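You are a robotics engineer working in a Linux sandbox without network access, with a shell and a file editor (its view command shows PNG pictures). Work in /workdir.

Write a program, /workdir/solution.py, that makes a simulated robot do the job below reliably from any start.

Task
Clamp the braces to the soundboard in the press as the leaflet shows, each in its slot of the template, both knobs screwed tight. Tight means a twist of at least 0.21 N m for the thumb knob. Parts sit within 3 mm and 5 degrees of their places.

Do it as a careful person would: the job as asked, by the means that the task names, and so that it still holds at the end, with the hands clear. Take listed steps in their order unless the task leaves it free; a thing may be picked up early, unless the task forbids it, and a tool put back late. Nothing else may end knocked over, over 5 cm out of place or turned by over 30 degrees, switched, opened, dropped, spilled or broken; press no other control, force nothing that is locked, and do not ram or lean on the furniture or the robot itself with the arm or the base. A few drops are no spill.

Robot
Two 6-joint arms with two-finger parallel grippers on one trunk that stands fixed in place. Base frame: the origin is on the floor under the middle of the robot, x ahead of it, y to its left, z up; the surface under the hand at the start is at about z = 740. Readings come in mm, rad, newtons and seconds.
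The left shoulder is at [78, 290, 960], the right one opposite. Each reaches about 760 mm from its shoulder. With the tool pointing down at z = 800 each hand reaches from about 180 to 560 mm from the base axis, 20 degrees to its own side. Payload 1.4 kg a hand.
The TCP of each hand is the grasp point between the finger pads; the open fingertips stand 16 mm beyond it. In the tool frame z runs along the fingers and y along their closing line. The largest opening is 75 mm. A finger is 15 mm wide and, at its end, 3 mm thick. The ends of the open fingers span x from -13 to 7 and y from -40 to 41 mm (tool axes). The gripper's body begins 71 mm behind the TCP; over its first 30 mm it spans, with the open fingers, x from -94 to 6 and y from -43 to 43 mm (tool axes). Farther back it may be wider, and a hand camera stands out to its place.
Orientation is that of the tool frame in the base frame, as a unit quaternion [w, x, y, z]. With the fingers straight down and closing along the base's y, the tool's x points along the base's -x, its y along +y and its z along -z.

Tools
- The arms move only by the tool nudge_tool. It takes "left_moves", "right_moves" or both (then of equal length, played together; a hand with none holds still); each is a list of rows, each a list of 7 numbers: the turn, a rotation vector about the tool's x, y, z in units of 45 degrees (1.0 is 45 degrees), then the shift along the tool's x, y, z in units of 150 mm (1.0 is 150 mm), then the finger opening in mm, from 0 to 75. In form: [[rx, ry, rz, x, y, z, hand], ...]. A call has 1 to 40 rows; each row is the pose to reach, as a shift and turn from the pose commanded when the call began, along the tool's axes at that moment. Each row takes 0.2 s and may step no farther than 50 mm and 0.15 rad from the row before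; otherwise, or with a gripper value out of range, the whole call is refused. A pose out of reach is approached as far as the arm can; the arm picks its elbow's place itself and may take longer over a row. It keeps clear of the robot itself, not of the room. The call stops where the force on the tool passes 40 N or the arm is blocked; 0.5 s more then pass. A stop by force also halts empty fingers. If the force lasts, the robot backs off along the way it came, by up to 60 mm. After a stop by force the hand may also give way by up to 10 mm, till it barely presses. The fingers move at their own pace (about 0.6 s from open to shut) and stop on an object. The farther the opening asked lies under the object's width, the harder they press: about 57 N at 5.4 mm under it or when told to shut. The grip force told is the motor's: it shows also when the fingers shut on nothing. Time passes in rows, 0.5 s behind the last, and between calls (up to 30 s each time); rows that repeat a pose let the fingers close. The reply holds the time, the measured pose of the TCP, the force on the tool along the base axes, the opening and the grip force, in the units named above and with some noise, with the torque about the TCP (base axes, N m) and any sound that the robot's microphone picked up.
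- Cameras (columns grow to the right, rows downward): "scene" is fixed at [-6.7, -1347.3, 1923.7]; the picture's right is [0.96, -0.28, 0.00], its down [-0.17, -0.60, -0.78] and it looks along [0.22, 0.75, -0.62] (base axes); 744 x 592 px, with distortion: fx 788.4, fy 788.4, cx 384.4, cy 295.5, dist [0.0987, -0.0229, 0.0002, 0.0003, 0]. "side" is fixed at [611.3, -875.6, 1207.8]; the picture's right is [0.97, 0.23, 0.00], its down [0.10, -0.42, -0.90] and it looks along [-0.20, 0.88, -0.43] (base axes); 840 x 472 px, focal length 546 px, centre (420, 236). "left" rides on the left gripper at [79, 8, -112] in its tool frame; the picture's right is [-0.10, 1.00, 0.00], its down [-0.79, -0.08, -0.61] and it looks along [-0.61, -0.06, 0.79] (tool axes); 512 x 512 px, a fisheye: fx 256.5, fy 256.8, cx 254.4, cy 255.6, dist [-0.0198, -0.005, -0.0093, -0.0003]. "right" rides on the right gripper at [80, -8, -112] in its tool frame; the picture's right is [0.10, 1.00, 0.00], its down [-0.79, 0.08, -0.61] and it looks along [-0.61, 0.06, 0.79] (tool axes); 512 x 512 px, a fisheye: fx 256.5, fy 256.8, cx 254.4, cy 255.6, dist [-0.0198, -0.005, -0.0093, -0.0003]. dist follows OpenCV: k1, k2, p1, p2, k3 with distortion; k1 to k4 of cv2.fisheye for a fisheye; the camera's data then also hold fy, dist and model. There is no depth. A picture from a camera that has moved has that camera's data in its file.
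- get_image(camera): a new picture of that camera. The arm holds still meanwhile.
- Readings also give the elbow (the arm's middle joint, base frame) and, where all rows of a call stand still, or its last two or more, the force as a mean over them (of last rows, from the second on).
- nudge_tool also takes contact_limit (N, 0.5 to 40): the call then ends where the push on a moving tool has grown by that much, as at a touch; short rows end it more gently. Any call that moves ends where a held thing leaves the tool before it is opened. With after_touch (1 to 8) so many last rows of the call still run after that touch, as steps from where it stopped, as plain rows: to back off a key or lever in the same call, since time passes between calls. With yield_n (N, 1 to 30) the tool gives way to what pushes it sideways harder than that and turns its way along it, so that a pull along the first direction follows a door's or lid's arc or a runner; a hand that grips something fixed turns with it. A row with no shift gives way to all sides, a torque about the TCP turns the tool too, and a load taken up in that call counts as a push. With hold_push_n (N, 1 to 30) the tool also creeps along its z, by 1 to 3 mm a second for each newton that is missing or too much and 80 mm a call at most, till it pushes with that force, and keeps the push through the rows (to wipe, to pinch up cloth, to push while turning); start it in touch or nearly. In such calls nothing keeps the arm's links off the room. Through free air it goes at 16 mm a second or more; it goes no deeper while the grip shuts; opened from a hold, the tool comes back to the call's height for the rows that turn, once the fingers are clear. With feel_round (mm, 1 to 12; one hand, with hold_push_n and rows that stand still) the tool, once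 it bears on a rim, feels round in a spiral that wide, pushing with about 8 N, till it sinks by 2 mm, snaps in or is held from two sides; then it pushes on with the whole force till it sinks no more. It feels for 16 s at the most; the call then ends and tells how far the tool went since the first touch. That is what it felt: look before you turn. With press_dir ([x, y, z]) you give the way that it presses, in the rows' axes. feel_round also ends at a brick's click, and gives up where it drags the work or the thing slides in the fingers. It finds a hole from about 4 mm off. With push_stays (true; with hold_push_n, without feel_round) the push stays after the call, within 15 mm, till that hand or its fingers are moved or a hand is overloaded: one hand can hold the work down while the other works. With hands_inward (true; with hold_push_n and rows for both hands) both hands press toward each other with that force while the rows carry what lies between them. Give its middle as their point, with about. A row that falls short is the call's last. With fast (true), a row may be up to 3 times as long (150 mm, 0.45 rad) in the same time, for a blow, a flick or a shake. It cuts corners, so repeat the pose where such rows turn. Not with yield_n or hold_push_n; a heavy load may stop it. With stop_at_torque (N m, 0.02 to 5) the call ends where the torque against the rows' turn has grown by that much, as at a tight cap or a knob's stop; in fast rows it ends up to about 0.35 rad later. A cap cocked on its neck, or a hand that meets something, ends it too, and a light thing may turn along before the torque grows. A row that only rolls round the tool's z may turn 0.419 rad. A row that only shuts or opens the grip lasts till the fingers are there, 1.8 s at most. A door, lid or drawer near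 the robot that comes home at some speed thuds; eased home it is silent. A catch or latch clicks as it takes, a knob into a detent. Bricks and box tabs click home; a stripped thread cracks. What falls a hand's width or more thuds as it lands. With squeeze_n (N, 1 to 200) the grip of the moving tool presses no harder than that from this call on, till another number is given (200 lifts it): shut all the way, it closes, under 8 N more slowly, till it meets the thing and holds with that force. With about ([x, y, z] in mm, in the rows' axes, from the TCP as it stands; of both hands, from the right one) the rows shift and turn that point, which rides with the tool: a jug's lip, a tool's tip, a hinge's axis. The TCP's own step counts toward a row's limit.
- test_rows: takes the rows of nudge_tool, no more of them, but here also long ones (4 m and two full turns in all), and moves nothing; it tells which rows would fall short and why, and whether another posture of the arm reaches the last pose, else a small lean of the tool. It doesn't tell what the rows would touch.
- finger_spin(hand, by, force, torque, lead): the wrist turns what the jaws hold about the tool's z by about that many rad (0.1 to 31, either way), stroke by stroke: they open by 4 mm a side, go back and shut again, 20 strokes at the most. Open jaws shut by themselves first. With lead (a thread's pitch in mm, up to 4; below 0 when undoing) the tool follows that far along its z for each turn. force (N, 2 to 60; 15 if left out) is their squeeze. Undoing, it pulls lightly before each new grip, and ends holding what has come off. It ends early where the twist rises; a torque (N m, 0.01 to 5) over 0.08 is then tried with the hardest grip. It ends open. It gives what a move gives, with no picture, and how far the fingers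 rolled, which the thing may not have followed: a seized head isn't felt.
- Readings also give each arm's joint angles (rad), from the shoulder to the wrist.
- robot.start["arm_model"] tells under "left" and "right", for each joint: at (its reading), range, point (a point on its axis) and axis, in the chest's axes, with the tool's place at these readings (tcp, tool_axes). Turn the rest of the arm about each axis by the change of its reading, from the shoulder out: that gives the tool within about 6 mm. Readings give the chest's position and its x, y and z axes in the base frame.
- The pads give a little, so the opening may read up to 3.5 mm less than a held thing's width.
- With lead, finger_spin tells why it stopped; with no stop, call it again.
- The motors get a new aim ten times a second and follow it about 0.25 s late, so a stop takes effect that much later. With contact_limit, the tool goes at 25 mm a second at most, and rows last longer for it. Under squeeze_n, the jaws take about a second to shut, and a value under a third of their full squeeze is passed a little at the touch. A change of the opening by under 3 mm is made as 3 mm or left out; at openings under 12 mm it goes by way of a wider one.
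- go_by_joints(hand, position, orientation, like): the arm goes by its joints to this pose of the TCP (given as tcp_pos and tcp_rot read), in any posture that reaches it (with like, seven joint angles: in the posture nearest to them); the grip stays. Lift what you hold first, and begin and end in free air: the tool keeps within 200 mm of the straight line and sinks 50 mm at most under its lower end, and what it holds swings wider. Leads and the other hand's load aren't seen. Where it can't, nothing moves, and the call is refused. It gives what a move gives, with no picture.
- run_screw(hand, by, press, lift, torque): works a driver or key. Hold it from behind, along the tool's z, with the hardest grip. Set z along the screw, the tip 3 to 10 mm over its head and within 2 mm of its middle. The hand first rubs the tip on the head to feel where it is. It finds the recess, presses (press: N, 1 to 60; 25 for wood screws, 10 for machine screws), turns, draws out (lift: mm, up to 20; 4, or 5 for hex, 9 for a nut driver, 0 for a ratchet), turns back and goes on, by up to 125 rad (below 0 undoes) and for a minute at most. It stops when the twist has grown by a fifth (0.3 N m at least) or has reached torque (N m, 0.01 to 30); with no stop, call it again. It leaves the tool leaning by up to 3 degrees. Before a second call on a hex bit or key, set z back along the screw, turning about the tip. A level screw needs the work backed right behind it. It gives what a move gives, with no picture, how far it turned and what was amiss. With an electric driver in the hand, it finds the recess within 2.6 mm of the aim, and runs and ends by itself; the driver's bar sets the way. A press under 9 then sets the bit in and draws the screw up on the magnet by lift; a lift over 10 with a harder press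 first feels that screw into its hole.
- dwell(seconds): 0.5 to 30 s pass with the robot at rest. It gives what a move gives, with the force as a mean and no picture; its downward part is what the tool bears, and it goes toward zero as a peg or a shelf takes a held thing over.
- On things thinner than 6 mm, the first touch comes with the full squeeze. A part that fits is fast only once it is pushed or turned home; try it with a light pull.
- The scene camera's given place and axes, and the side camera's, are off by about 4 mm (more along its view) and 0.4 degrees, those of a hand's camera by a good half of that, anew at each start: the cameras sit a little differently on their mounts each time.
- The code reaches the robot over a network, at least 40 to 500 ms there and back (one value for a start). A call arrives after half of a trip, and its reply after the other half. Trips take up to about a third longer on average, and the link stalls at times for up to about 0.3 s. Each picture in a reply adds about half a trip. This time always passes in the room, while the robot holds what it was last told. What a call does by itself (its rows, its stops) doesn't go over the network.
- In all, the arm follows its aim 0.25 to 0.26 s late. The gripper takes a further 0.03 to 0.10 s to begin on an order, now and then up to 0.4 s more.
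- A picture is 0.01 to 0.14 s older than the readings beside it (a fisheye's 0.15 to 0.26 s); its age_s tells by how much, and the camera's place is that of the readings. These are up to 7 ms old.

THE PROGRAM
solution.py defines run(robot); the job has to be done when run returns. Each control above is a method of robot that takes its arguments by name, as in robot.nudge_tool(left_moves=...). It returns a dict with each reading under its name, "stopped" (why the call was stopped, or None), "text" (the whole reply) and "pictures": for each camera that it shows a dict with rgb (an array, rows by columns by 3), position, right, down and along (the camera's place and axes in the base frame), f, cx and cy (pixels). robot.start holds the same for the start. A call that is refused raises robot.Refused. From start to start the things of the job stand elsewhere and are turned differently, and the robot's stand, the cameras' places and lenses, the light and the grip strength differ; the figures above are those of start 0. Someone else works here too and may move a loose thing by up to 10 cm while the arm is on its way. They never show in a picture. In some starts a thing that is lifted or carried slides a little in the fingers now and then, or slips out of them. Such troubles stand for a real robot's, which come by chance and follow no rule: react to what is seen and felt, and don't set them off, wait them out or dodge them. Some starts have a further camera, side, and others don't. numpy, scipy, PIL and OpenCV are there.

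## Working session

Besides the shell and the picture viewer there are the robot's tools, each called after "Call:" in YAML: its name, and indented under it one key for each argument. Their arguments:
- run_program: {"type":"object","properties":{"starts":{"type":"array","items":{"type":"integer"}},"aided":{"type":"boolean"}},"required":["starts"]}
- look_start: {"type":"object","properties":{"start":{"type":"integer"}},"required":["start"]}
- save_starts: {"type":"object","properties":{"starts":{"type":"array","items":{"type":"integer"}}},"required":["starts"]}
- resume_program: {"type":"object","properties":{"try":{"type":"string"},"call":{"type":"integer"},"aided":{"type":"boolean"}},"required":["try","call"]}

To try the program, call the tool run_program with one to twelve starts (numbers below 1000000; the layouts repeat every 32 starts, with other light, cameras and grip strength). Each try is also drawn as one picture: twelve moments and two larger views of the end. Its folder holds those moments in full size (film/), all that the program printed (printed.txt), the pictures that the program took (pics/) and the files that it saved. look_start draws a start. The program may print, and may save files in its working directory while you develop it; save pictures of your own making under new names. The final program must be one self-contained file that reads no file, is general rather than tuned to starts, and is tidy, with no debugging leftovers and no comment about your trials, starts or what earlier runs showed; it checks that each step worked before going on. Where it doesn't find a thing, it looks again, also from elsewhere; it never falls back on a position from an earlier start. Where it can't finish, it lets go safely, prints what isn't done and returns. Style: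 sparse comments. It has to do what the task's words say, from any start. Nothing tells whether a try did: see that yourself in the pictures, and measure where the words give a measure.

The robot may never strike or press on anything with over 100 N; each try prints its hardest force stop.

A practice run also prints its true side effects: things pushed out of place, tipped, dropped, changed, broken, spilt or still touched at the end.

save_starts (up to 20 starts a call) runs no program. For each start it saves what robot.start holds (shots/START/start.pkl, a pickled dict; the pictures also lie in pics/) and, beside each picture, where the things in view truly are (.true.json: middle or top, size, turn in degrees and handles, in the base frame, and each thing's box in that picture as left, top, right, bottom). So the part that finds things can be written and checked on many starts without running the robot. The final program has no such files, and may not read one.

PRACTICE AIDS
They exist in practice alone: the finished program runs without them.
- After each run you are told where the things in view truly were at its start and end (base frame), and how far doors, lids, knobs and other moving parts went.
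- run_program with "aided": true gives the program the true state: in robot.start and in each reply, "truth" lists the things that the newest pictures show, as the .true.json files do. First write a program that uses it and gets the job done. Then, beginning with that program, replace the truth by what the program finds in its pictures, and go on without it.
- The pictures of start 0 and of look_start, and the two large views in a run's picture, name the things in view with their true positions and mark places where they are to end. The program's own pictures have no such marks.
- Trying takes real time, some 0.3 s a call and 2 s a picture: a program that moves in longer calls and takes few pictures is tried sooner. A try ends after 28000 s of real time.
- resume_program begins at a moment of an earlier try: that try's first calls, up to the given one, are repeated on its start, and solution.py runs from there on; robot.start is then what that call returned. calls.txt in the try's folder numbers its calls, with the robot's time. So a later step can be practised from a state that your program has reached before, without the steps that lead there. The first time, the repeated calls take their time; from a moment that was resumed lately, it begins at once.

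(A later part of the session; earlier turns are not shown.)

```bash
cd /workdir && cat src/d_arm.py src/e_find.py
```

```text
# The arms

class Model:
    """Where a hand truly is: the read chain with a displaced base, joint offsets, sag, gains and a camera mount."""
    DOUBT = np.r_[np.array([1, 1, 2]) * DEG, 8, 8, 8, np.array([2.5] * 5 + [1, 1, 4, 4] + [.2] * 6 + [.2] * 3) * DEG, .7, .7, .7]
    PLAY = np.array([.13, .04, .04, .06, .13, .13]) * DEG

    def __init__(self, hand):
        self.hand, self.mount = hand, MOUNT[hand]
        self.par, self.cov = np.zeros(len(self.DOUBT)), np.diag(self.DOUBT ** 2)

    def load(self, q):
        """Gravity's torque on each joint, roughly."""
        T, p, axes = chain(self.hand, q)
        centres = np.array([(p[1] + p[2]) / 2, (p[2] + p[3]) / 2, p[3], p[4] + 40 * T[:3, 2]])
        masses = np.array([[1.2, 1, .4, 1], [0, 1, .4, 1], [0, 0, 0, 1], [0, 0, 0, 1]]) / 1000
        arms = centres[None] - p[1:5, None]
        return np.r_[0, ((axes[1:5, 1:2] * arms[..., 0] - axes[1:5, 0:1] * arms[..., 1]) * masses).sum(1), 0]

    def terms(self, q):
        return np.c_[np.eye(6)[:, 1:], np.diag(self.load(q))[:, 1:5], np.diag(q - [0, .8, 1.3, .7, 1.57, 0])]

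    def base(self):
        return shift(*SHOULDER[self.hand]) @ twist(self.par[:6]) @ shift(*-SHOULDER[self.hand])

    def chain(self, q):
        T, p, axes = chain(self.hand, q + self.terms(q) @ self.par[6:-6])
        base = self.base()
        return base @ T, screws(apply(base, p), axes @ base[:3, :3].T)

    def tool(self, q):
        return self.chain(q)[0]

    def eye(self):
        return self.mount @ twist(self.par[-6:])

    def camera(self, q):
        """The camera's pose, its derivatives by the parameters, and its scatter from play, as twists in the room."""
        T, S = self.chain(q)
        T = T @ self.eye()
        J = np.c_[adjoint(shift(*SHOULDER[self.hand])), S @ self.terms(q), adjoint(T)]
        return T, J, (S * self.PLAY ** 2) @ S.T + carried(spread(.04, .2), T)

    def solve(self, T):
        """The joint readings at which the tool is at T, or as near as the arm gets."""
        q = np.clip(joints(self.hand, T)[0], Q_MIN, Q_MAX)
        for _ in range(3):
            q = np.clip(joints(self.hand, T @ inv(self.tool(q)) @ chain(self.hand, q)[0])[0], Q_MIN, Q_MAX)
        return q


def calibrate(models, views, press):
    """Fits both arms' models and the press's place to views (hand, joints, fit, z); those with a z only tell level and height."""
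    n = len(Model.DOUBT)
    prior = np.diag(np.r_[Model.DOUBT, Model.DOUBT, .3, 100, 100] ** -2.0)
    for _ in range(3):
        H, g = prior.copy(), -prior @ np.r_[models['left'].par, models['right'].par, 0, 0, 0]
        for hand, q, fit, z in views:
            T, J, scatter = models[hand].camera(q)
            seen = T @ fit.C
            X = press if z is None else flat(*seen[:2, 3], z, yaw_of(seen))
            A = adjoint(inv(X))
            cov = A @ scatter @ A.T + np.linalg.inv(fit.info + np.linalg.inv(spread(20, 200)))
            if z is not None:
                cov += spread(np.array([.15, .15, 60]), [500, 500, .6])
            D = np.zeros((6, 2 * n + 3))
            D[:, (0 if hand == 'left' else n):][:, :n] = A @ J
            D[2:5, -3:] = -np.eye(3) * (z is None)
            r, W = untwist(inv(X) @ seen), np.linalg.inv(cov)
            predicted = cov + A @ J @ models[hand].cov @ J.T @ A.T
            W /= max(1, r @ np.linalg.solve(predicted, r) / 20)
            H += D.T @ W @ D
            g -= D.T @ W @ r
        cov = np.linalg.inv(H)
        x = cov @ g
        for hand, at in (('left', 0), ('right', n)):
            models[hand].par += x[at:at + n]
        press = press @ flat(x[-2], x[-1], 0, x[-3])
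    cov = np.linalg.inv(H[:-3, :-3])
    models['left'].cov, models['right'].cov = cov[:n, :n], cov[n:, n:]
    return press


class Arm:
    """Moves one arm by its joints and leads each of them past its friction."""
    SCATTER = np.array([.1, .16, .26, .2, .13, .13]) * DEG
    FRICTION, LOAD_FRICTION, SAG = np.array([[.49, .47, .69, .57, .76, .64], [0, .97, 0, 3.9, 5, 0], [0, .22, .22, .9, 5.5, 0]]) * DEG
    GIVE = np.array([0, .56, .85, 4.5, 4.6, 4.5]) * DEG / 1000
    SUBSETS = [np.array(s, bool) for s in itertools.product((0, 1), repeat=6)]

    def __init__(self, robot, hand):
        self.robot, self.hand, self.model = robot, hand, Model(hand)
        self.drag, self.bias = np.zeros(6), np.zeros(6)
        self.opening, self.held, self.fingers = 75.0, None, []
        self.note(robot.start)
        self.aim = self.q.copy()

    def note(self, reply):
        q = np.array(reply[self.hand + '_joint angles'], float)[[0, 1, 3, 4, 5, 6]]
        T, points, axes = chain(self.hand, q)
        J = np.cross(axes, T[:3, 3] - points).T
        miss = reply[self.hand + '_tcp_pos'] - T[:3, 3]
        self.q = q + np.linalg.solve(J.T @ J + np.eye(6) * 300 ** 2, J.T @ miss)
        self.width = float(reply[self.hand + '_width'])
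        self.force, self.torque = np.array(reply[self.hand + '_force']), np.array(reply[self.hand + '_ft_torque'])

    def tool(self):
        return self.model.tool(self.q)

    def holds(self):
        return bool(self.held) and self.width > self.held.grasp.span - 5

    def twist_about(self, point):
        """The torque on the tool about the vertical through a point."""
        return self.torque[2] + np.cross(self.tool()[:3, 3] - point, self.force)[2] / 1000

    def anchor(self):
        """Sets the commanded pose to the present one; only in free air."""
        q = np.clip(self.q, Q_MIN, Q_MAX)
        T = chain(self.hand, q)[0]
        x, y, z, w = Rotation.from_matrix(T[:3, :3]).as_quat().tolist()
        self.note(self.robot.go_by_joints(hand=self.hand, position=T[:3, 3].tolist(), orientation=[w, x, y, z], like=np.insert(q, 2, 0).tolist()))
        self.aim = q

    def send(self, aims, pace=1.0, **options):
        """Plays joint aims, with rows in between where a step would be too long."""
        path, last = [], self.aim
        for aim in np.clip(aims, Q_MIN, Q_MAX):
            poses = [chain(self.hand, q)[0] for q in np.linspace(last, aim, 5)]
            steps = np.array([untwist(inv(a) @ b) for a, b in zip(poses, poses[1:])])
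            n = 4 * max(np.linalg.norm(steps[:, :3], axis=1).max() / .135, np.linalg.norm(steps[:, 3:], axis=1).max() / 44) / pace
            path += list(np.linspace(last, aim, int(n) + 2)[1:])
            last = aim
        while path:
            back, rows = inv(chain(self.hand, self.aim)[0]), []
            for q in path[:40]:
                x = untwist(back @ chain(self.hand, q)[0])
                if np.linalg.norm(x[:3]) > 2.9:
                    break
                rows.append([*(x[:3] / (45 * DEG)).tolist(), *(x[3:] / 150).tolist(), float(self.opening)])
            reply = self.robot.nudge_tool(**{self.hand + '_moves': rows}, **options)
            self.note(reply)
            self.aim, path = path[len(rows) - 1], path[len(rows):]
            if reply['stopped'] or 'out of reach' in reply['text']:
                self.aim = self.q.copy()
                raise Trouble(f"the {self.hand} arm was stopped: {reply['stopped'] or 'out of reach'}")

    def led(self, q, way=0):
        """The aim that drags the joints to q while they move the given way, or rests them there."""
        load = self.model.load(q)
        aim = q + way * (self.FRICTION + self.LOAD_FRICTION * np.abs(load) + self.drag) - self.SAG * load + self.bias
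        if self.held:
            T, points, axes = chain(self.hand, q)
            aim += self.GIVE * self.held.shape.weight * np.cross(axes, (T @ self.held.X)[:3, 3] - points)[:, 2]
        return aim

    def leading(self, path):
        """Aims for joint waypoints, with the friction taken up beforehand."""
        aims, last = [], self.q
        for q in path:
            way = np.sign(q - last) * (np.abs(q - last) > .02 * DEG)
            aims += [self.led(last + (q - last) * .02, way), self.led(q, way)]
            last = q
        return aims, way

    def follow(self, path, pace=1.0, learn=True):
        start, (aims, way) = self.q, self.leading(path)
        self.send(aims + [aims[-1], self.led(path[-1])], pace)
        if learn:
            stuck = np.abs(self.q - start) < .3 * np.abs(path[-1] - start)
            miss = np.clip(path[-1] - self.q + .15 * DEG * way * stuck, -.5 * DEG, .5 * DEG)
            self.drag = np.clip(self.drag + .12 * miss * way, -.25 * DEG, .6 * DEG)
            self.bias = np.clip(self.bias + .18 * miss * np.abs(way), -DEG, DEG)

    def relax(self):
        """Stops pushing on whatever is in the way."""
        self.send([self.led(self.q)] * 2)

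    def line(self, T, step=25.0):
        start = self.tool()
        turn, move = rvec(T[:3, :3] @ start[:3, :3].T), T[:3, 3] - start[:3, 3]
        n = 1 + int(max(np.linalg.norm(move) / step, np.linalg.norm(turn) / .2))
        return [self.model.solve(pose(rot(turn * k / n) @ start[:3, :3], start[:3, 3] + move * k / n)) for k in range(1, n + 1)]

    def rise(self, height, pace=.25):
        self.follow(self.line(shift(z=height) @ self.tool()), pace)

    def dipped(self, q, depth):
        """The joint angles that put the tool lower by the shoulder alone."""
        T, S = self.model.chain(q)
        return q - np.eye(6)[1] * depth / (adjoint(shift(*-T[:3, 3])) @ S)[5, 1]

    def motion(self, points):
        """Where points of the tool's frame are, how they move with the joints, and how the tool turns."""
        T, S = self.model.chain(self.q)
        P = apply(T, points)
        return P, np.stack([S[3:] + np.cross(S[:3].T, p).T for p in P]), S[:3]

    def mend(self, measure, within, tries):
        """Creeps, by the joints that do it best, till the error is small; measure gives it with its derivative."""
        for k in range(tries):
            error, J = measure()
            if np.linalg.norm(error) < within * (1 + .6 * k / tries):
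                break
            options = []
            for use in self.SUBSETS[1:]:
                step = np.zeros(6)
                step[use] = np.linalg.solve(J[:, use].T @ J[:, use] + np.eye(use.sum()) * 60, J[:, use].T @ error)
                step = np.clip(self.q + step, Q_MIN, Q_MAX) - self.q
                options.append((np.sum((error - J @ step) ** 2) + .6 * np.sum((J[:, use] * self.SCATTER[use]) ** 2), step))
            left, step = min(options, key=lambda o: o[0])
            if left > error @ error:
                break
            self.follow([self.q + step], .3)

    def settle(self, goal, within=1.0, weights=(.4, .4, .5, 1, 1, .8), tries=4):
        """Brings the fingertips to their place; the weights are per degree and per mm."""
        tip, W = np.array([[0, 0, 12.0]]), np.asarray(weights) / [DEG, DEG, DEG, 1, 1, 1]

        def measure():
            P, J, turn = self.motion(tip)
            return W * np.r_[rvec(goal[:3, :3] @ self.tool()[:3, :3].T), (apply(goal, tip) - P)[0]], W[:, None] * np.vstack([turn, J[0]])

        self.mend(measure, within, tries)

    def grip(self, opening, **options):
        self.opening = float(np.clip(opening, 0, 75))
        self.send([self.led(self.q)] * 2, **options)

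    def look(self):
        """A picture from this hand's camera, with the gripper masked."""
        pic = Picture(self.robot.get_image(camera=self.hand)['pictures'][self.hand])
        pic.q, pic.hand = self.q.copy(), self.hand
        if self.width > 70 and len(self.fingers) < 7:
            self.learn_mount(pic)
        self.place_camera(pic)
        return pic.without(pic.shadow(finger_lumps(self.width) + BODY, inv(self.model.mount), 2))

    def place_camera(self, pic):
        pic.T, J, scatter = self.model.camera(pic.q)
        pic.cov = J @ self.model.cov @ J.T + scatter

    def learn_mount(self, pic):
        mount = MOUNT[self.hand]
        fit = Fit(pic, finger_edges(self.width), inv(mount), carried(spread(.2, 1.7), mount))
        if fit.share > .7:
            self.fingers.append(untwist(mount @ fit.C))
            self.model.mount = inv(twist(np.median(self.fingers, 0))) @ mount


# Finding things

def table_green(pic):
    img = pic.img[pic.free > 0]
    green = img[(img[:, 1] > 1.12 * img[:, 0]) & (img[:, 1] > 1.05 * img[:, 2])]
    return np.median(green, 0) if len(green) > 300 else np.array([55.0, 85.0, 60.0])


def ramp(value, middle, half):
    return np.clip((value - middle) / half, -1, 1)


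def orange(img, green):
    return ramp((img[..., 0] - img[..., 1]) / (img[..., 0] + img[..., 1] + 30), .24, .06)


def wooden(img, green):
    return np.minimum(ramp((img[..., 0] - img[..., 1]) / green[1], .12, .12), -orange(img, green))


def stencil(shape, yaw, cell):
    """Weights that like the shape's colour within its outline and dislike it around and in its holes."""
    half = int((np.linalg.norm(shape.outline, axis=1).max() + 16) / cell)

    def filled(polys):
        mask = np.zeros((2 * half + 1,) * 2, np.uint8)
        cv2.fillPoly(mask, [np.round((p @ rz(yaw)[:2, :2].T / cell + half) * 8).astype(np.int32) for p in polys], 1, shift=3)
        return mask

    body, holes = filled([shape.outline]), filled(shape.holes)
    around = cv2.dilate(body, np.ones((7, 7), np.uint8)) - body
    return sum(k * m.astype(np.float32) / max(1, m.sum()) for k, m in ((.5, body - holes), (-.35, around), (-.15, holes)))


def guesses(pic, shape, z, cue, count=4, cell=4.0):
    """The most likely level poses of a large thing that stands at height z."""
    xs, ys = np.arange(100, 900, cell), np.arange(-760, 760, cell)
    img, seen = pic.ortho(shift(z=z + shape.top), xs, ys)
    votes = (cue(img, table_green(pic)) * seen).astype(np.float32)
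    found = []
    for yaw in np.arange(0, 360, 6) * DEG:
        _, score, _, (i, j) = cv2.minMaxLoc(cv2.filter2D(votes, -1, stencil(shape, yaw, cell), borderType=cv2.BORDER_CONSTANT))
        found.append((score, flat(xs[i], ys[j], z, yaw)))
    best = []
    for score, X in sorted(found, key=lambda f: -f[0]):
        if score > .3 and all(apart(X, B) > 25 or abs(yaw_of(inv(B) @ X)) > 20 * DEG for B in best):
            best.append(X)
    return best[:count]


def fit_at(pic, edges, X, doubt):
    """Fits edges near the pose X in the room; the fit's X is the pose as this arm's model sees it."""
    fit = Fit(pic, edges, inv(pic.T) @ X, doubt + carried(pic.cov, inv(X)))
    fit.X = pic.T @ fit.C
    return fit


def on_table(move, turn, height=.3):
    return spread(np.array([.1, .1, turn]), np.array([move, move, height]))


def levelled(X, z):
    return flat(X[0, 3], X[1, 3], z, yaw_of(X))


def search(pic, shape, z, cue):
    fits = [fit_at(pic, shape.edges, X, on_table(5, 3)) for X in guesses(pic, shape, z, cue)]
    fits = [f for f in fits if f.share > .55 and f.good > .25 * len(shape.edges.P) / 2]
    return max(fits, key=lambda f: f.good * f.share, default=None)


# Redness and blueness of the things, as logarithms against the mat's colour.
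PALETTE = {'mat': [(0, 0), (.06, -.08)], 'knob': [(.24, .17)], 'holder': [(.45, .12), (.56, .04)], 'template': [(1.15, -.9)],
           'cross brace': [(.38, -.12), (.46, -.27)], 'fan brace': [(.62, -.23), (.69, -.38), (.78, -.6)],
           'tail block': [(.8, -.05), (.92, -.18), (1.02, -.35)]}


def stuff(pic):
    """For each name in the palette, the pixels that have its colour."""
    img = np.log((cv2.GaussianBlur(pic.img, (0, 0), .9) + 4) / (table_green(pic) + 4)).astype(np.float32)
    red, blue = img[..., 0] - img[..., 1], img[..., 2] - img[..., 1]
    gaps = np.array([np.min([(red - r) ** 2 + (blue - b) ** 2 for r, b in hues], 0) for hues in PALETTE.values()])
    nearest = gaps.argmin(0)
    masks = {name: (nearest == k).astype(np.uint8) for k, name in enumerate(PALETTE)}
    masks['knob'] &= img[..., 1] < 0
    return masks


def moments(pic, mask, z):
    """Level pose, length and width of a patch that is taken to lie at height z."""
    P = pic.on_plane(cv2.findNonZero(mask), z)[:, :2]
    spreads, axes = np.linalg.eigh(np.cov(P.T))
    return flat(*P.mean(0), z, np.arctan2(axes[1, 1], axes[0, 1])), *np.sqrt(12 * np.abs(spreads[::-1]))


def patches(pic, mask):
    mask = cv2.morphologyEx(cv2.morphologyEx(mask, cv2.MORPH_OPEN, np.ones((3, 3))), cv2.MORPH_CLOSE, np.ones((5, 5)))
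    count, labels, stats, _ = cv2.connectedComponentsWithStats(mask & pic.free, connectivity=4)
    return [(labels == k).astype(np.uint8) for k in range(1, count) if 50 < stats[k, 4] < 20000]


def judged(pic, masks, shape, fit):
    """Gives a fit its merit: how well the shape's colour fills its silhouette and ends there, and how its top's edges agree."""
    body = pic.shadow(shape.lumps, fit.C)
    inner, rim, outer = (op(body, np.ones((k, k))) & pic.free for op, k in ((cv2.erode, 3), (cv2.dilate, 5), (cv2.dilate, 11)))
    fit.shape, fit.merit, around = shape, 0.0, outer - rim
    if fit.good >= 15 and inner.sum() > 20:
        filled, spilt = ((masks[shape.name] & part).sum() / inner.sum() for part in (inner, around))
        top = fit.hits[shape.edges.P[fit.seen, 2] > shape.top - 1]
        fit.merit = (.55 * filled + .35 * top.sum() / max(1, len(top)) + .1 * fit.share - 1.5 * spilt) * (.35 + .65 * (body & pic.free).sum() / body.sum())
        ground = masks['mat'] if shape is KNOB else masks['mat'] | masks['holder']
        fit.merit *= min(1, .3 + (ground & around).sum() / max(1, around.sum()))
    return fit


def fit_patch(pic, masks, shape, patch):
    """Fits a small part, on the mat or in the holder, to a patch of its colour."""
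    around = cv2.dilate(patch, np.ones((9, 9)))
    in_holder = shape.name in SIZES and (around & masks['holder']).sum() > 1.5 * (around & masks['mat']).sum()
    z, doubt = (TABLE + 4, 1.2) if in_holder else (TABLE, .4)
    goal = moments(pic, patch, z + shape.top / 2)[0]
    X = levelled(goal, z)
    for _ in range(3):
        body = pic.shadow(shape.lumps, inv(pic.T) @ X) & pic.free
        if body.sum() > 20:
            now = moments(pic, body, z + shape.top / 2)[0]
            turn = (yaw_of(goal) - yaw_of(now) + np.pi / 2) % np.pi - np.pi / 2
            X = shift(*goal[:3, 3] - now[:3, 3]) @ X @ flat(yaw=turn * (shape is not KNOB))
    return judged(pic, masks, shape, fit_at(pic, shape.edges, X, on_table(1.5, 2, doubt)))


def foot_side(pic, fit, shape):
    """Whether a lying brace, seen from its side, has its foot towards +y or -y: the chamfer there makes a second crease."""
    eye, ys, misfits = inv(fit.C)[:3, 3], np.arange(-11, 12.5, .25), {}
    near, run = np.sign(eye[1]), (abs(eye[1]) - 8) / (eye[2] - shape.top)
    profile = pic.ortho(fit.X @ shift(z=shape.top), np.arange(-24, 25.), near * ys)[0].mean(1)
    for foot, steps in ((near, [-7.7, 8.3 - FOOT[1], 8.1 + FOOT[0] * run]), (-near, [-7.5, 8.1])):
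        bands = [np.c_[np.ones(len(ys)), np.tanh((ys[:, None] - steps - offset) / blur)] for offset in np.arange(-2, 2, .1) for blur in (.7, .9, 1.1, 1.3)]
        misfits[foot] = len(steps) * min(np.linalg.lstsq(B, profile, rcond=None)[1].sum() for B in bands)
    return min(misfits, key=misfits.get)


def find_small(pic, masks):
    fits = []
    for name in [KNOB.name, *SIZES]:
        for patch in patches(pic, masks[name]):
            X, length, width = moments(pic, patch, TABLE + 10)
            if X[0, 3] > 170 and np.linalg.norm(pic.T[:3, 3] - X[:3, 3]) < 480 and width < 55:
                fits += [fit_patch(pic, masks, s, patch) for s in SMALL if s.name == name and .45 < length / np.ptp(s.outline[:, 0]) < 1.9]
    kept = []
    for fit in sorted(fits, key=lambda f: -f.merit):
        if fit.merit > .55 and all(apart(fit.X, k.X) > 14 for k in kept):
            kept.append(fit)
    return kept


TOP_X, TOP_Y = np.arange(-106, 107.), np.arange(-55, 56.)


def blemishes(pic, X):
    """On a grid over the template at X: where its bare top should show, and where another colour is seen there."""
    img, seen = pic.without(pic.shadow(STUD_LUMPS, inv(pic.T) @ X, 3)).ortho(X @ shift(z=TEMPLATE.top), TOP_X, TOP_Y)
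    holes = np.zeros(seen.shape, np.uint8)
    cv2.fillPoly(holes, [np.round((hole - (TOP_X[0], TOP_Y[0])) * 8).astype(np.int32) for hole in TEMPLATE.holes], 1, shift=3)
    bare = seen & (cv2.dilate(holes, np.ones((3, 3))) == 0)
    pale = np.log((img[..., 1] + img[..., 2] + 8) / (img[..., 0] + 8))
    odd = (pale > np.median(pale[bare]) + .2) | (img[..., 0] < .4 * np.median(img[bare, 0]))
    return bare, cv2.morphologyEx((bare & odd).astype(np.uint8), cv2.MORPH_OPEN, np.ones((2, 2))) > 0
```

```bash
cd /workdir && cat src/f_bench.py src/g_plan.py
```

```text
# The bench

class Thing:
    def __init__(self, shape, X, trust=1.0):
        self.shape, self.X, self.origin, self.trust = shape, X, X, trust

    def boxes(self):
        B = self.shape.boxes
        centres = apply(self.X, np.c_[B[:, :2], B[:, 4]])
        return np.c_[centres[:, :2], np.full(len(B), yaw_of(self.X)), B[:, 2:4], centres[:, 2]]


MAP_X, MAP_Y = np.arange(200, 800, 4.0), np.arange(-700, 700, 4.0)
PLINTH = np.array([[0, 0, 0, 183, 438, 890], [60, 300, 0, 75, 75, 1050], [60, -300, 0, 75, 75, 1050]])


def clearance(points, boxes, floor=TABLE):
    """The least distance of points from the floor and from upright boxes (x, y, yaw, half length, half width, top)."""
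    d = points[:, None, :2] - boxes[:, :2]
    c, s = np.cos(boxes[:, 2]), np.sin(boxes[:, 2])
    outside = np.stack([np.abs(d[..., 0] * c + d[..., 1] * s) - boxes[:, 3], np.abs(d[..., 1] * c - d[..., 0] * s) - boxes[:, 4], points[:, 2:] - boxes[:, 5]])
    gap = np.linalg.norm(np.maximum(outside, 0), axis=0) + np.minimum(outside.max(0), 0)
    return min(gap.min(initial=1e3), points[:, 2].min() - floor)


def hand_points(opening):
    return np.vstack(finger_lumps(opening) + BODY + [CAMERA])


def bearing(hand, point):
    return np.arctan2(point[1] - SHOULDER[hand][1], point[0] - SHOULDER[hand][0])


class Bench:
    """What is known of the table, and how the arms get about and look at it."""

    def __init__(self, robot):
        self.arms = {hand: Arm(robot, hand) for hand in SIDE}
        self.things, self.stack, self.views, self.press, self.busy = [], [], [], None, None
        self.models = [arm.model for arm in self.arms.values()]
        self.mat = np.zeros((len(MAP_Y), len(MAP_X)), bool)

    def boxes(self, but=()):
        return np.vstack([PLINTH] + [t.boxes() for t in self.things if t not in but])

    def arm(self, hand):
        """The arm that is to work now; the other one makes room."""
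        if self.busy not in (None, hand):
            self.park(self.arms[self.busy])
        self.busy = hand
        return self.arms[hand]

    def park(self, arm):
        side = SIDE[arm.hand]
        self.travel(arm, arm.model.solve(pose(pointing(side * 45 * DEG), (270, side * 510, 940))))

    def travel(self, arm, q, pace=1.0):
        """Goes to joint angles by a way that is high enough."""
        points = hand_points(arm.opening)
        if arm.held:
            points = np.vstack([points, apply(arm.held.X, np.vstack(arm.held.shape.lumps)[::3])])
        boxes, floor = self.boxes(), TABLE + (35 if self.press else 80)

        def above(q, lift):
            return arm.model.solve(shift(z=lift) @ arm.model.tool(q)) if lift else q

        def room(q):
            return clearance(apply(arm.model.tool(q), points), boxes, floor)

        ends = [next((above(end, lift) for lift in range(0, 160, 10) if room(above(end, lift)) > 22), end) for end in (arm.q, q)]
        for lift in range(0, 150, 20):
            a, b = above(ends[0], lift), above(ends[1], lift)
            if min(room(between) for between in np.linspace(a, b, 3 + int(np.abs(a - b).max() / .08))) > 18:
                break
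        path, last = [], arm.q
        for q in (ends[0], a, b, ends[1], q):
            if np.abs(q - last).max() > 1e-4:
                way = np.sign(q - last) * (np.abs(q - last) > .5 * DEG)
                path.append(arm.led(q, way))
                last = q
        arm.send(path + path[-1:] * 2 + [arm.led(last)], pace)

    def view(self, arm, point, far=330.0, tilt=0.0, turn=0.0, lean=0.0):
        """Takes a picture of a point from that far off; angles in degrees from the arm's own direction."""
        x, y = self.press.X[:2, 3] if self.press else (485, 0)
        shunned = np.vstack([PLINTH, [x + 290, y, 0, 110, 340, TABLE + 265]])  # the leaflet stands behind the press

        def flaw(T):
            q, spare = joints(arm.hand, T)
            return max(0, 10 - spare) + max(0, q[3] - Q_MAX[3]) / DEG + max(0, 25 - clearance(apply(T, hand_points(75)), shunned))

        turns = [pointing(bearing(arm.hand, point), angle * DEG, lean * DEG) @ rz(-turn * DEG) for angle in [*np.arange(tilt, 50, 5), -10, -20]]
        poses = [pose(R, point - R @ (MOUNT[arm.hand][:3, 3] + far * np.array([-.17, 0, .985]))) for R in turns]
        self.travel(arm, arm.model.solve(min(poses, key=flaw)))
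        return arm.look()

    def learn(self, pic, fit, z=None):
        self.views.append((pic.hand, pic.q, fit, z))
        self.press.X = calibrate({hand: arm.model for hand, arm in self.arms.items()}, self.views, self.press.X)
        self.arms[pic.hand].place_camera(pic)
        fit.X = pic.T @ fit.C

    def find(self, arm, shape, z, cue, places):
        for place in places:
            pic = self.view(arm, np.array([*place, z]), 350, 10)
            fit = search(pic, shape, z, cue)
            if fit:
                return pic, fit
        raise Trouble(f'the {shape.name} is not to be seen')

    def find_press(self):
        """Finds the press, and calibrates both arms on views of it."""
        for arm in self.arms.values():
            arm.anchor()
            self.park(arm)
        for hand, side in SIDE.items():
            arm = self.arm(hand)
            places = [(x, y * side) for y in (30, 200, -130) for x in (520, 400, 620)]
            pic, fit = self.find(arm, PRESS, TABLE + 24, wooden, ([self.press.X[:2, 3]] if self.press else []) + places)
            if not self.press:
                self.press = Thing(PRESS, levelled(fit.X, TABLE + 24))
                self.things.append(self.press)
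            self.learn(pic, fit)
            for far, tilt, turn, lean, y in ((270, 5, -65, 0, 0), (240, 25, -25, 18, -30), (250, 0, 0, 0, 80), (240, 30, 30, -18, 0), (270, 5, 65, 0, 30)):
                pic = self.view(arm, self.press.X[:3, 3] + [0, y * side, 0], far, tilt, turn, lean)
                fit = fit_at(pic, PRESS.edges, self.press.X, on_table(1, .3))
                if fit.share > .7 and fit.good > 150:
                    self.learn(pic, fit)

    def uncovered(self, pic, things, grow=2):
        arm = self.arms[pic.hand]
        for thing in things:
            C = inv(arm.model.eye()) @ thing.X if thing is arm.held else inv(pic.T) @ thing.X
            pic = pic.without(pic.shadow(thing.shape.lumps, C, grow))
        return pic

    def loose(self, name=None):
        return [t for t in self.things if t.shape in SMALL and t not in self.stack and name in (None, t.shape.name)]

    def scan(self, arm, point, far=290.0, tilt=0.0, turn=0.0):
        """Looks at a place for free mat and for small parts; gives those that it sees."""
        pic = self.view(arm, np.array([*point[:2], TABLE + 8]), far, tilt, turn)
        masks = stuff(pic)
        self.mat |= pic.without(1 - masks['mat']).ortho(shift(z=TABLE), MAP_X, MAP_Y)[1]
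        pic = self.uncovered(pic, [t for t in self.things if t not in self.loose()], 3)
        found = []
        for fit in find_small(pic, masks):
            thing = Thing(fit.shape, fit.X, fit.merit - np.linalg.norm(fit.C[:3, 3]) / 2500)
            rivals = [t for t in self.loose() if apart(t.X, thing.X) < 22]
            if all(t.trust < thing.trust for t in rivals):
                self.things = [t for t in self.things if t not in rivals] + [thing]
                found.append(thing)
        return found

    def spots(self, thing):
        """Poses on the free mat where a small part could be put down."""
        room = cv2.distanceTransform(self.mat.astype(np.uint8), cv2.DIST_L2, 5) * 4
        half, boxes, spots = np.ptp(thing.shape.outline[:, 0]) / 2, self.boxes([thing]), []
        for x, y in itertools.product(MAP_X[15:110:8], MAP_Y[25:-25:8]):
            for yaw in np.arange(0, 360 if half > 17 else 60, 20) * DEG:
                P = apply(flat(x, y, TABLE + 5, yaw), np.linspace((-half, 0, 0), (half, 0, 0), 5))
                if room[((P[:, 1] - MAP_Y[0]) / 4).astype(int), ((P[:, 0] - MAP_X[0]) / 4).astype(int)].min() > 26 and clearance(P, boxes, 0) > 26:
                    spots.append(flat(x, y, TABLE, yaw))
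        return spots


# Grasps

class Grasp:
    """A tool pose G in a thing's frame, with the fingertips over a point and down to the height low.

    The hand comes in at A, which leans about the thing's length where the arm would not reach otherwise.
    """

    def __init__(self, point, low, heading, tilt, span, slack, cost=0.0, lean=0.0):
        R = pointing(heading, tilt * DEG)
        p = np.array([*point, 0.0]) - R @ [2, 0, 14]
        p[2] = low - min((R @ [x, 0, 16])[2] for x in (-3, 7))
        self.G, self.span, self.opening, self.tilt = pose(R, p), span, min(75.0, span + slack), tilt
        self.A = shift(z=low + 3) @ pose(rx(lean * DEG)) @ shift(z=-low - 3) @ self.G
        self.low, self.proud = low, max(0.0, .8 - low)
        self.cost = cost + (tilt / (38 if tilt > 0 else 18)) ** 2 + (lean / 12) ** 2


def pinches(point, closing, span, low, slack, cost=0.0, tilts=range(-20, 51, 5), lean=0.0):
    return [Grasp(point, low, closing + way * 90 * DEG, tilt, span, slack, cost, lean) for way in (1, -1) for tilt in tilts]


def board_grasps():
    """From the sound hole to the outline, where the two edges are near enough to parallel."""
    centre, grasps = SOUND_HOLE.mean(0), []
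    out = resample(guitar(), .5)[0] - centre
    for angle, cost in ((20, .3), (30, .2), (40, 0), (50, .3), (100, .1), (105, .1)):
        far = np.linalg.norm(out[np.abs(np.arctan2(out[:, 1], out[:, 0]) - angle * DEG).argmin()])
        for a in (angle * DEG, -angle * DEG):
            grasps += pinches(centre + rz(a)[:2, 0] * (far + 22.9) / 2, a, far - 22.9, -6.5, 9, cost)
    return grasps


def template_grasps():
    grasps = pinches((76, 0), 0, 14, .8, 7, 1.2)
    for side in (1, -1):
        grasps += pinches((46, side * 41.5), 90 * DEG, 37, .8, 14, .2)
        grasps += [g for x in (-25, -45, -62) for g in pinches((x, side * 32), 90 * DEG, 55.8, -2, 7, .5)]
        grasps += pinches((102.5, side * 25), 0, 19, -2, 7, 1.2)
    return grasps


def wood_grasps(shape):
    """The grasps that are fit for the work, and rougher ones that only serve to bring the part nearer."""
    length, width = np.ptp(shape.outline, axis=0)
    low, xs = 8.5 if shape.top > 10 else 1.5, np.linspace(-1, 1, 5) * (length / 2 - 14)
    grasps = [g for x in xs for g in pinches((x, 0), 90 * DEG, width, low, 14, (x / 30) ** 2)]
    grasps += pinches((0, 0), 0, length, low, 14, 1.0 if length > 50 else .2) if length < 70 else []
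    for grasp in grasps:
        grasp.cost += (grasp.tilt / 42) ** 4
    leans = [(x, lean) for x in xs[::2] for lean in (-32, -24, -16, -8, 8, 16, 24, 32)]
    rough = [g for x, lean in leans for g in pinches((x, 0), 90 * DEG, width, 3 + abs(lean) / 5, 15, 2.0, range(0, 49, 8), lean)]
    if shape.top > 10:
        return grasps, rough
    return pinches((0, 0), 0, length, low, 14, tilts=[45]) if length < 70 else [], grasps + rough


BOARD.grasps, TEMPLATE.grasps = board_grasps(), template_grasps()
CAUL.grasps = [g for x in (-70, -45, -20, 0, 20, 45, 70) for g in pinches((x, 0), 90 * DEG, 22, 14, 20, (x / 35) ** 2)]
KNOB.grasps = [g for a in range(0, 180, 15) for g in pinches((0, 0), a * DEG, 30, 6, 18)]
for wood in [*UPRIGHT.values(), *LYING.values()]:
    wood.grasps, wood.rough = wood_grasps(wood)


def strain(model, T):
    """How awkward tool poses (any leading axes) are for an arm; infinite where it cannot take them."""
    q, spare = joints(model.hand, inv(model.base()) @ T)
    q = q - model.terms(np.array([0, .9, 1.0, .8, 1.57, 0])) @ model.par[6:-6]
    room = np.delete(np.minimum(q - Q_MIN, Q_MAX - q), 2, -1).min(-1) / DEG
    cost = (38 / (np.maximum(spare, 0) + 10)) ** 2 + (7 / (np.maximum(room, 0) + 2)) ** 2
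    return np.where((spare > 3) & (room > 2) & (q[..., 2] < 2.8), cost, np.inf)


def hand_clear(T, opening, boxes):
    fingers, bulk = apply(T, np.vstack(finger_lumps(opening))), apply(T, np.vstack(BODY + [CAMERA]))
    return clearance(fingers, boxes) > .4 and clearance(bulk, boxes) > 6


class Move:
    """One hand takes a thing by a grasp and puts it down at a pose."""

    def __init__(self, cost, hand, grasp, to):
        self.cost, self.hand, self.grasp, self.to = cost, hand, grasp, to


def efforts(models, grasps, poses, rise=25.0, taking=False):
    """The strain of coming down by rise, by arm, pose of the thing and grasp."""
    T = np.array(poses)[:, None] @ np.array([g.A if taking else g.G for g in grasps]).reshape(-1, 4, 4)
    return np.array([np.maximum(strain(model, T), strain(model, shift(z=rise) @ T)) for model in models])


def takeable(models, grasps, X, boxes):
    """Those of the grasps that an arm can take at X, and the strain for each arm."""
    strains = efforts(models, grasps, [X], taking=True)
    keep = [k for k, g in enumerate(grasps) if np.isfinite(strains[..., k]).any() and hand_clear(X @ g.A, g.opening, boxes)]
    return [grasps[k] for k in keep], strains[..., keep]


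def best_move(models, grasps, X, targets, boxes, rise=25.0, care=.5):
    """The easiest way to bring a thing from X to one of the targets; None if there is none."""
    grasps, taking = takeable(models, grasps, X, boxes)
    costs = care * (efforts(models, grasps, targets, rise) + [g.cost for g in grasps]) + .5 * taking
    for index in np.argsort(costs, axis=None)[:600]:
        m, t, g = np.unravel_index(index, costs.shape)
        grasp = grasps[g]
        if np.isfinite(costs[m, t, g]) and hand_clear(shift(z=grasp.proud) @ targets[t] @ grasp.G, min(grasp.opening, grasp.span + 7), boxes):
            return Move(costs[m, t, g], models[m].hand, grasp, targets[t])
    return None


def best_detour(models, shape, X, spots, targets, boxes, rise):
    """The first of two moves that lead to a target by way of one of the spots, with the cost of both."""
    early, taking = takeable(models, shape.grasps + shape.rough, X, boxes)
    first = .5 * ([g.cost for g in early] + taking + efforts(models, early, spots)).min((0, 2), initial=np.inf)
    ending = [g.cost for g in shape.grasps] + efforts(models, shape.grasps, targets, rise).min(1, keepdims=True)
    second = (ending + .5 * efforts(models, shape.grasps, spots)).min((0, 2), initial=50)
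    moves = []
    for s in np.argsort(first + second)[:10]:
        there = best_move(models, early, X, [spots[s]], boxes)
        if there:
            on = best_move(models, shape.grasps, spots[s], targets, boxes, rise, 1.0)
            there.cost += on.cost if on else 50
            moves.append(there)
    return min(moves, key=lambda m: m.cost, default=None)


def best_sweep(models, seat, boxes):
    """The hand, the grasp and the two end headings of the handiest stroke that turns a knob on this seat."""
    options = []
    for model, tilt in itertools.product(models, range(10, 51, 5)):
        grasp = Grasp((0, 0), 4.5, 0, tilt, 30, 14)
        headings = bearing(model.hand, seat) + np.arange(-90, 91, 10) * DEG
        T = np.array([flat(*seat, heading) @ grasp.G for heading in headings])
        costs = np.maximum(strain(model, T), strain(model, shift(z=20) @ T))
        costs[[not (np.isfinite(c) and hand_clear(shift(z=-2) @ t, grasp.opening, boxes)) for c, t in zip(costs, T)]] = np.inf
        for a, b in itertools.combinations(range(len(headings)), 2):
            options.append((costs[a:b + 1].max() / 2 + 30 / (b - a) + (tilt / 38) ** 2, model.hand, grasp, headings[b], headings[a]))
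    cost, *sweep = min(options, key=lambda o: o[0])
    if not np.isfinite(cost):
        raise Trouble('the knob cannot be reached')
    return sweep
```

```bash
cd /workdir && cat src/h_hands.py
```

```text
# Taking and putting

class Hands(Bench):
    """Takes things up and puts them down. A held thing's X is its pose in the tool's frame."""

    def on_press(self, X):
        return X[2, 3] > TABLE + 15 and (np.abs((inv(self.press.X) @ X)[:2, 3]) < (170, 100)).all()

    def exposed(self, shape, X):
        """The edges of a shape at X that a slot of the template does not hide."""
        if shape.name in SIZES and self.on_press(X):
            return shape.edges[apply(inv(self.press.X) @ X, shape.edges.P)[:, 2] > BOARD.top + TEMPLATE.top + 1].coloured((0, 0, 0))
        return shape.edges

    def sight(self, arm, thing):
        higher = [t for t in self.things if t is not thing and t.X[2, 3] + t.shape.top > thing.X[2, 3] + thing.shape.top - 1]
        pic = self.uncovered(arm.look(), higher)
        fit = fit_at(pic, self.exposed(thing.shape, thing.X), thing.X, on_table(1.5, 1, .3 if thing.shape in SMALL else .6))
        if fit.share < .45 or fit.good < 20:
            raise Trouble(f'the {thing.shape.name} is not where it was')
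        thing.X = fit.X
        return pic, fit

    def take(self, arm, thing, grasp, lift=25):
        small = thing.shape in SMALL
        arm.opening = min(75.0, grasp.opening + 25 * small)
        self.travel(arm, arm.model.solve(shift(z=30 + small * max(10, grasp.tilt)) @ thing.X @ grasp.A))
        self.sighting = self.sight(arm, thing)
        goal = thing.X @ grasp.A
        over = shift(z=thing.shape.top - grasp.low + 4) @ goal
        arm.opening = grasp.opening
        arm.follow(arm.line(over), .4)
        arm.settle(over, 1.0, (.4, .4, .5, 1, 1, .3))
        arm.follow(arm.line(goal), .25)
        arm.settle(goal, 1.1, tries=3)
        held = inv(arm.tool()) @ thing.X
        arm.grip(0, squeeze_n=thing.shape.squeeze)
        if not -4.5 < arm.width - grasp.span < 3:
            arm.grip(grasp.opening)
            raise Trouble(f'the fingers missed the {thing.shape.name}')
        self.things.remove(thing)
        miss = untwist(held @ grasp.A @ shift(z=12)) - [0, 0, 0, 0, 0, 12]
        arm.held, thing.grasp, thing.felt = thing, grasp, False
        thing.X = shift(z=12) @ twist(miss * [0, 1, 0, 1, 0, 1]) @ shift(z=-12) @ inv(grasp.G)
        if lift:
            arm.rise(lift, .3)
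        self.feel(arm, arm.look(), spread(np.array([.3, .3, .5]), .9) if small else spread(2, 1.5))

    def feel(self, arm, pic, doubt):
        """Finds how the held thing sits in the fingers, where it may have slid down; doubt is about the fingertips, in the tool's axes."""
        thing, eye, small = arm.held, arm.model.eye(), arm.held.shape in SMALL
        if not arm.holds():
            raise Trouble(f'the {thing.shape.name} slipped out of the fingers')
        if thing.shape is CAUL:  # its handle lies flat between the pads
            doubt = doubt * np.array([.1, 1, .1, 1, .1, 1]) ** 2
        edges, doubt = thing.shape.edges.coloured((0, 0, 0)), carried(doubt, inv(thing.X) @ shift(z=12))
        if small:  # too little of it shows to tell its distance
            ray = np.r_[0, 0, 0, unit((inv(thing.X) @ eye)[:3, 3])]
            across = np.eye(6) - .9 * np.outer(ray, ray)
            doubt = across @ doubt @ across
        down = -arm.tool()[2, :3] * [1, 0, 1]
        fits = [Fit(pic, edges, inv(eye) @ shift(*down * drop) @ thing.X, doubt) for drop in (0, 2, 4, 6)]
        best = max(fits, key=lambda f: f.share)
        if best.share > max(.72, fits[0].share + (.3 if small else .08)):
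            thing.X = eye @ best.C
        elif not (small and thing.felt):
            thing.X = eye @ fits[0].C
        thing.felt = True

    def put(self, arm, X):
        goal = X @ inv(arm.held.X)
        self.travel(arm, arm.model.solve(shift(z=14) @ goal))
        arm.settle(shift(z=7) @ goal, 1.2)
        arm.follow(arm.line(shift(z=-1) @ goal), .2, False)
        self.let_go(arm, X, 10)

    def let_go(self, arm, X, slack):
        arm.relax()
        thing, arm.held = arm.held, None
        thing.X = X
        self.things.append(thing)
        arm.grip(min(thing.grasp.opening, thing.grasp.span + slack))
        arm.rise(25)

    def misfit(self, arm, entry, keys, hover):
        """How far two key points of the held thing would miss their entry when dipped by the shoulder, with the derivative."""
        P, J, turn = arm.motion(apply(arm.held.X, keys))
        error = apply(entry, keys) - P
        arc = J[:, :2, 1] / J[:, 2:, 1]
        along, across = entry[:2, 0], entry[:2, 1]
        roll = rvec(entry[:3, :3] @ (arm.tool() @ arm.held.X)[:3, :3].T) @ entry[:3, 0]
        table = np.concatenate([(error + UP * hover)[..., None], J], 2)
        side = np.concatenate([error[:, :2, None], J[:, :2]], 2) - arc[..., None] * np.concatenate([error[:, 2:, None], J[:, 2:]], 2)
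        rows = np.vstack([along @ side.mean(0), across @ side, .2 * table[:, 2].mean(0), .15 * (table[0, 2] - table[1, 2]), .12 / DEG * np.r_[roll, entry[:3, 0] @ turn]])
        rows[3:, 0] -= np.clip(rows[3:, 0], -.2, .2)
        return rows[:, 0], rows[:, 1:]

    def base_in(self, pic, base, cover=()):
        """The pose of the press, or of a plate on it, as this picture has it."""
        higher = [t for t in self.stack if t.X[2, 3] + t.shape.top > base.X[2, 3] + base.shape.top + 1]
        fit = fit_at(self.uncovered(pic, [*cover, *higher]), base.shape.edges, base.X, on_table(.5, .2))
        if fit.share < .4:
            raise Trouble(f'the {base.shape.name} is not where it was')
        return fit.X

    def over(self, arm, base, doubt=.7):
        """Looks at the held thing and the thing under it; gives the latter's pose."""
        small = arm.held.shape in SMALL
        pic = self.uncovered(arm.look(), [t for t in self.stack if small and t.shape in SMALL])
        self.feel(arm, pic, spread(.2, .4) if small else spread(doubt, doubt))
        return self.base_in(pic, base, [arm.held])

    def offsets(self, arm, seat, keys):
        """How far key points of the held thing are from where they would be on the seat, in its axes."""
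        return apply(inv(seat) @ arm.tool() @ arm.held.X, keys) - keys

    def align(self, arm, base, mouth, keys):
        """Hovers so that a dip takes the held thing's key points to mouth, in the base's frame; gives the base's pose."""
        for look in range(4):
            seen = self.over(arm, base)
            if look == 3 or np.linalg.norm(self.misfit(arm, seen @ mouth, keys, 4)[0]) < .75:
                return seen
            arm.mend(lambda: self.misfit(arm, seen @ mouth, keys, 4), .45, 7)

    def onto_studs(self, arm, turn):
        """Dips the held plate onto the studs' tips; gives the press's pose once both holes are on."""
        def look():
            press = self.over(arm, self.press, 1.5)
            return press, self.offsets(arm, press @ mouth, HOLES)

        mouth, aim = shift(z=STUD_TOP) @ turn, np.zeros(2)
        self.travel(arm, arm.model.solve(self.press.X @ shift(z=9) @ mouth @ inv(arm.held.X)))
        for aside in (0, 0, 0, .5, -.5, 0, 0, 1, -1, 0):
            press = self.align(arm, self.press, mouth @ shift(*aim + (0, aside)), HOLES)
            arm.follow([arm.dipped(arm.q, self.offsets(arm, press @ mouth, HOLES)[:, 2].mean() + 7)], .2, False)
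            press, holes = look()
            if holes[:, 2].min() > -2.5:
                aim = np.clip(aim - .5 * np.clip(holes[:, :2].mean(0) - (0, aside), -2, 2), -2, 2)
                self.rub(arm, press @ mouth, [(4, aside, 0), (-4, aside, 0)], -3)
                press, holes = look()
            if holes[:, 2].min() < -2.5 and holes[:, 2].max() > -1.7:  # one hole is on: swing about it
                on = holes[:, 2].argmin()
                turns = np.array([1, -1, 1.6, -1.6]) * DEG * np.sign(holes[1 - on, 1] * HOLES[on, 0])
                self.rub(arm, press @ mouth, [(holes[on, 0], -HOLES[on, 0] * a, a) for a in turns], holes[:, 2].mean() - 4)
                press, holes = look()
            if holes[:, 2].max() < -1.7:
                return press
            arm.follow([arm.dipped(arm.q, holes[:, 2].min() - 4.5)], .2, False)
        raise Trouble(f'the {arm.held.shape.name} does not go onto the studs')

    def slide_down(self, arm, turn, press, z):
        """Lowers a plate along the studs, working it to and fro where their shanks begin."""
        def way(*stops):
            return [arm.model.solve(press @ shift(*stop) @ inv(arm.held.X)) for stop in stops]

        press = press @ turn
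        arm.follow(arm.line(press @ shift(z=SHANK_TOP - 4.5) @ inv(arm.held.X), 8), .2, False)
        for angle in (0, 0, .5, -.5, 0, 1, -1, 0, 1.5, 0):
            press = self.over(arm, self.press, 1.5) @ turn
            holes = self.offsets(arm, press, HOLES)
            caught = holes[:, 2] > SHANK_TOP - 2.2
            if not caught.any():
                break
            swing = -6.5 * rz(angle)[:2, :2] @ unit(holes[caught, :2].mean(0) + 1e-3)
            arm.follow(way(*[(*(swing * s), SHANK_TOP - 2 - k / 3) for k, s in enumerate((0, .5, 1, 0, -.5, -1, 0, .5, 1, 0))]), .2, False)
        if z < SHANK_TOP - 8:
            arm.follow(arm.line(press @ shift(z=z) @ inv(arm.held.X), 8), .2, False)

    def rub(self, arm, seat, offsets, enough):
        """Strokes the held thing to these offsets (x, y, yaw) from its seat, bearing down lightly, till it is low enough."""
        for x, y, yaw in offsets:
            now = inv(seat) @ arm.tool() @ arm.held.X
            if now[2, 3] < enough:
                return True
            stops = np.linspace([*now[:3, 3] - 2 * UP, yaw_of(now) if yaw else 0], [x, y, now[2, 3] - 4, yaw], 5)
            arm.follow([arm.model.solve(seat @ flat(*stop) @ inv(arm.held.X)) for stop in stops], .2, False)
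        return (inv(seat) @ arm.tool() @ arm.held.X)[2, 3] < enough

    def sound(self, arm, base, beside):
        """Sets the held brace down beside its slot; the touch tells where its foot is in the fingers."""
        thing = arm.held
        level = self.over(arm, base) @ beside
        arm.settle(shift(z=4) @ level @ inv(thing.X), 1.2, tries=3)
        arm.follow([arm.dipped(arm.q, self.offsets(arm, level, thing.shape.ends)[:, 2].mean() + 7)], .2, False)
        height = self.offsets(arm, self.over(arm, base) @ beside, thing.shape.ends)[:, 2].min()
        up, ray = arm.tool()[2, :3], unit(thing.X[:3, 3] - arm.model.eye()[:3, 3])
        way = ray * (ray @ up) + .5 * up
        thing.X = shift(*-height * way / (way @ up)) @ thing.X
        arm.follow([arm.dipped(arm.q, -5)], .2, False)

    def insert(self, arm, base, place, depth):
        """Works the held small part down by depth to its place in the base's frame."""
        thing = arm.held
        mouth, aside = shift(z=depth) @ place, unit(thing.grasp.G[:3, 1] * [1, 1, 0])
        ahead = np.cross(aside, UP)
        self.travel(arm, arm.model.solve(base.X @ shift(z=9) @ mouth @ inv(thing.X)))
        for k, trial in enumerate((0, 0, .9, -.9, 1.6, -1.6)):
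            if thing.shape is not KNOB and k % 2 == 0:
                self.sound(arm, base, mouth @ shift(y=6 * np.sign(apply(inv(place), (0, 60, 0))[1])))
            seat = self.align(arm, base, mouth @ shift(*aside * trial), thing.shape.ends) @ place
            arm.follow([arm.dipped(arm.q, self.offsets(arm, seat, thing.shape.ends)[:, 2].mean() - depth + 5)], .2, False)
            if self.rub(arm, seat, np.outer([-5, 4, -8, 7], ahead) + aside * trial, 4.8):
                self.rub(arm, seat, [4 * (a * ahead + b * aside) for a, b in ((0, 1), (0, -1), (1, 0), (-1, 0), (1, 1), (-1, -1), (0, 0))], .6)
                if self.offsets(arm, self.over(arm, base) @ place, thing.shape.ends)[:, 2].mean() < (5 if thing.shape is KNOB else 2.6):
                    return
            arm.follow(arm.line(seat @ shift(z=depth + 5) @ inv(thing.X)), .2, False)
        raise Trouble(f'the {thing.shape.name} does not go in')

    def proud(self, arm, thing, base, place, levels):
        """How far the ends of a thing that has been let go stand above its place; it may have stuck at one of the levels."""
        arm.grip(75)
        pic = arm.look()
        seat = self.base_in(pic, base, [thing]) @ place
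        pic = self.uncovered(pic, [t for t in self.stack if t is not thing and t.shape in SMALL and thing.shape in SMALL])
        edges, half, fits = self.exposed(thing.shape, seat).coloured((0, 0, 0)), thing.shape.ends[0, 0], []
        for a, b in itertools.product(levels, repeat=2):
            X = seat @ pose(ry((b - a) / 2 / half), (0, 0, (a + b) / 2))
            fits.append(Fit(pic, edges, inv(pic.T) @ X, spread(np.array([1, 1 / half / DEG, .3]), np.array([.4, .4, 1.2]))))
        fit = max(fits, key=lambda f: f.good * f.share * (1.2 if f is fits[0] else 1))
        if fit.share < .45:
            raise Trouble(f'the {thing.shape.name} is not at its place')
        thing.X = pic.T @ fit.C
        return apply(inv(seat) @ thing.X, thing.shape.ends)[:, 2]

    def turn_knob(self, arm, seat, grasp, start, end, step, idle):
        """One stroke of the hand about a stud; gives the highest twist. idle collects the twists of a knob that runs freely."""
        def arc(a, b):
            return [arm.model.solve(flat(*seat, h) @ grasp.G) for h in np.linspace(a, b, 2 + int(abs(b - a) / (14.5 * DEG)))[1:]]

        heading, most = start, 0.0
        while heading > end + 1e-3 and most < TIGHT:
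            goal = max(end, heading - (step if most < .1 else 4 * DEG))
            aims = arm.leading(arc(heading, goal))[0]
            arm.send(aims[:1] + aims[1::2] + aims[-1:] * 3)
            heading, reading = goal, arm.twist_about(seat)
            most = max(most, reading - np.median(idle))
            if most < .1:
                idle.append(reading)
        arm.relax()
        arm.grip(grasp.opening)
        if most < TIGHT:
            aims = arm.leading(arc(heading, start))[0]
            arm.send(aims[:1] + aims[1::2] + aims[-1:])
        return most
```

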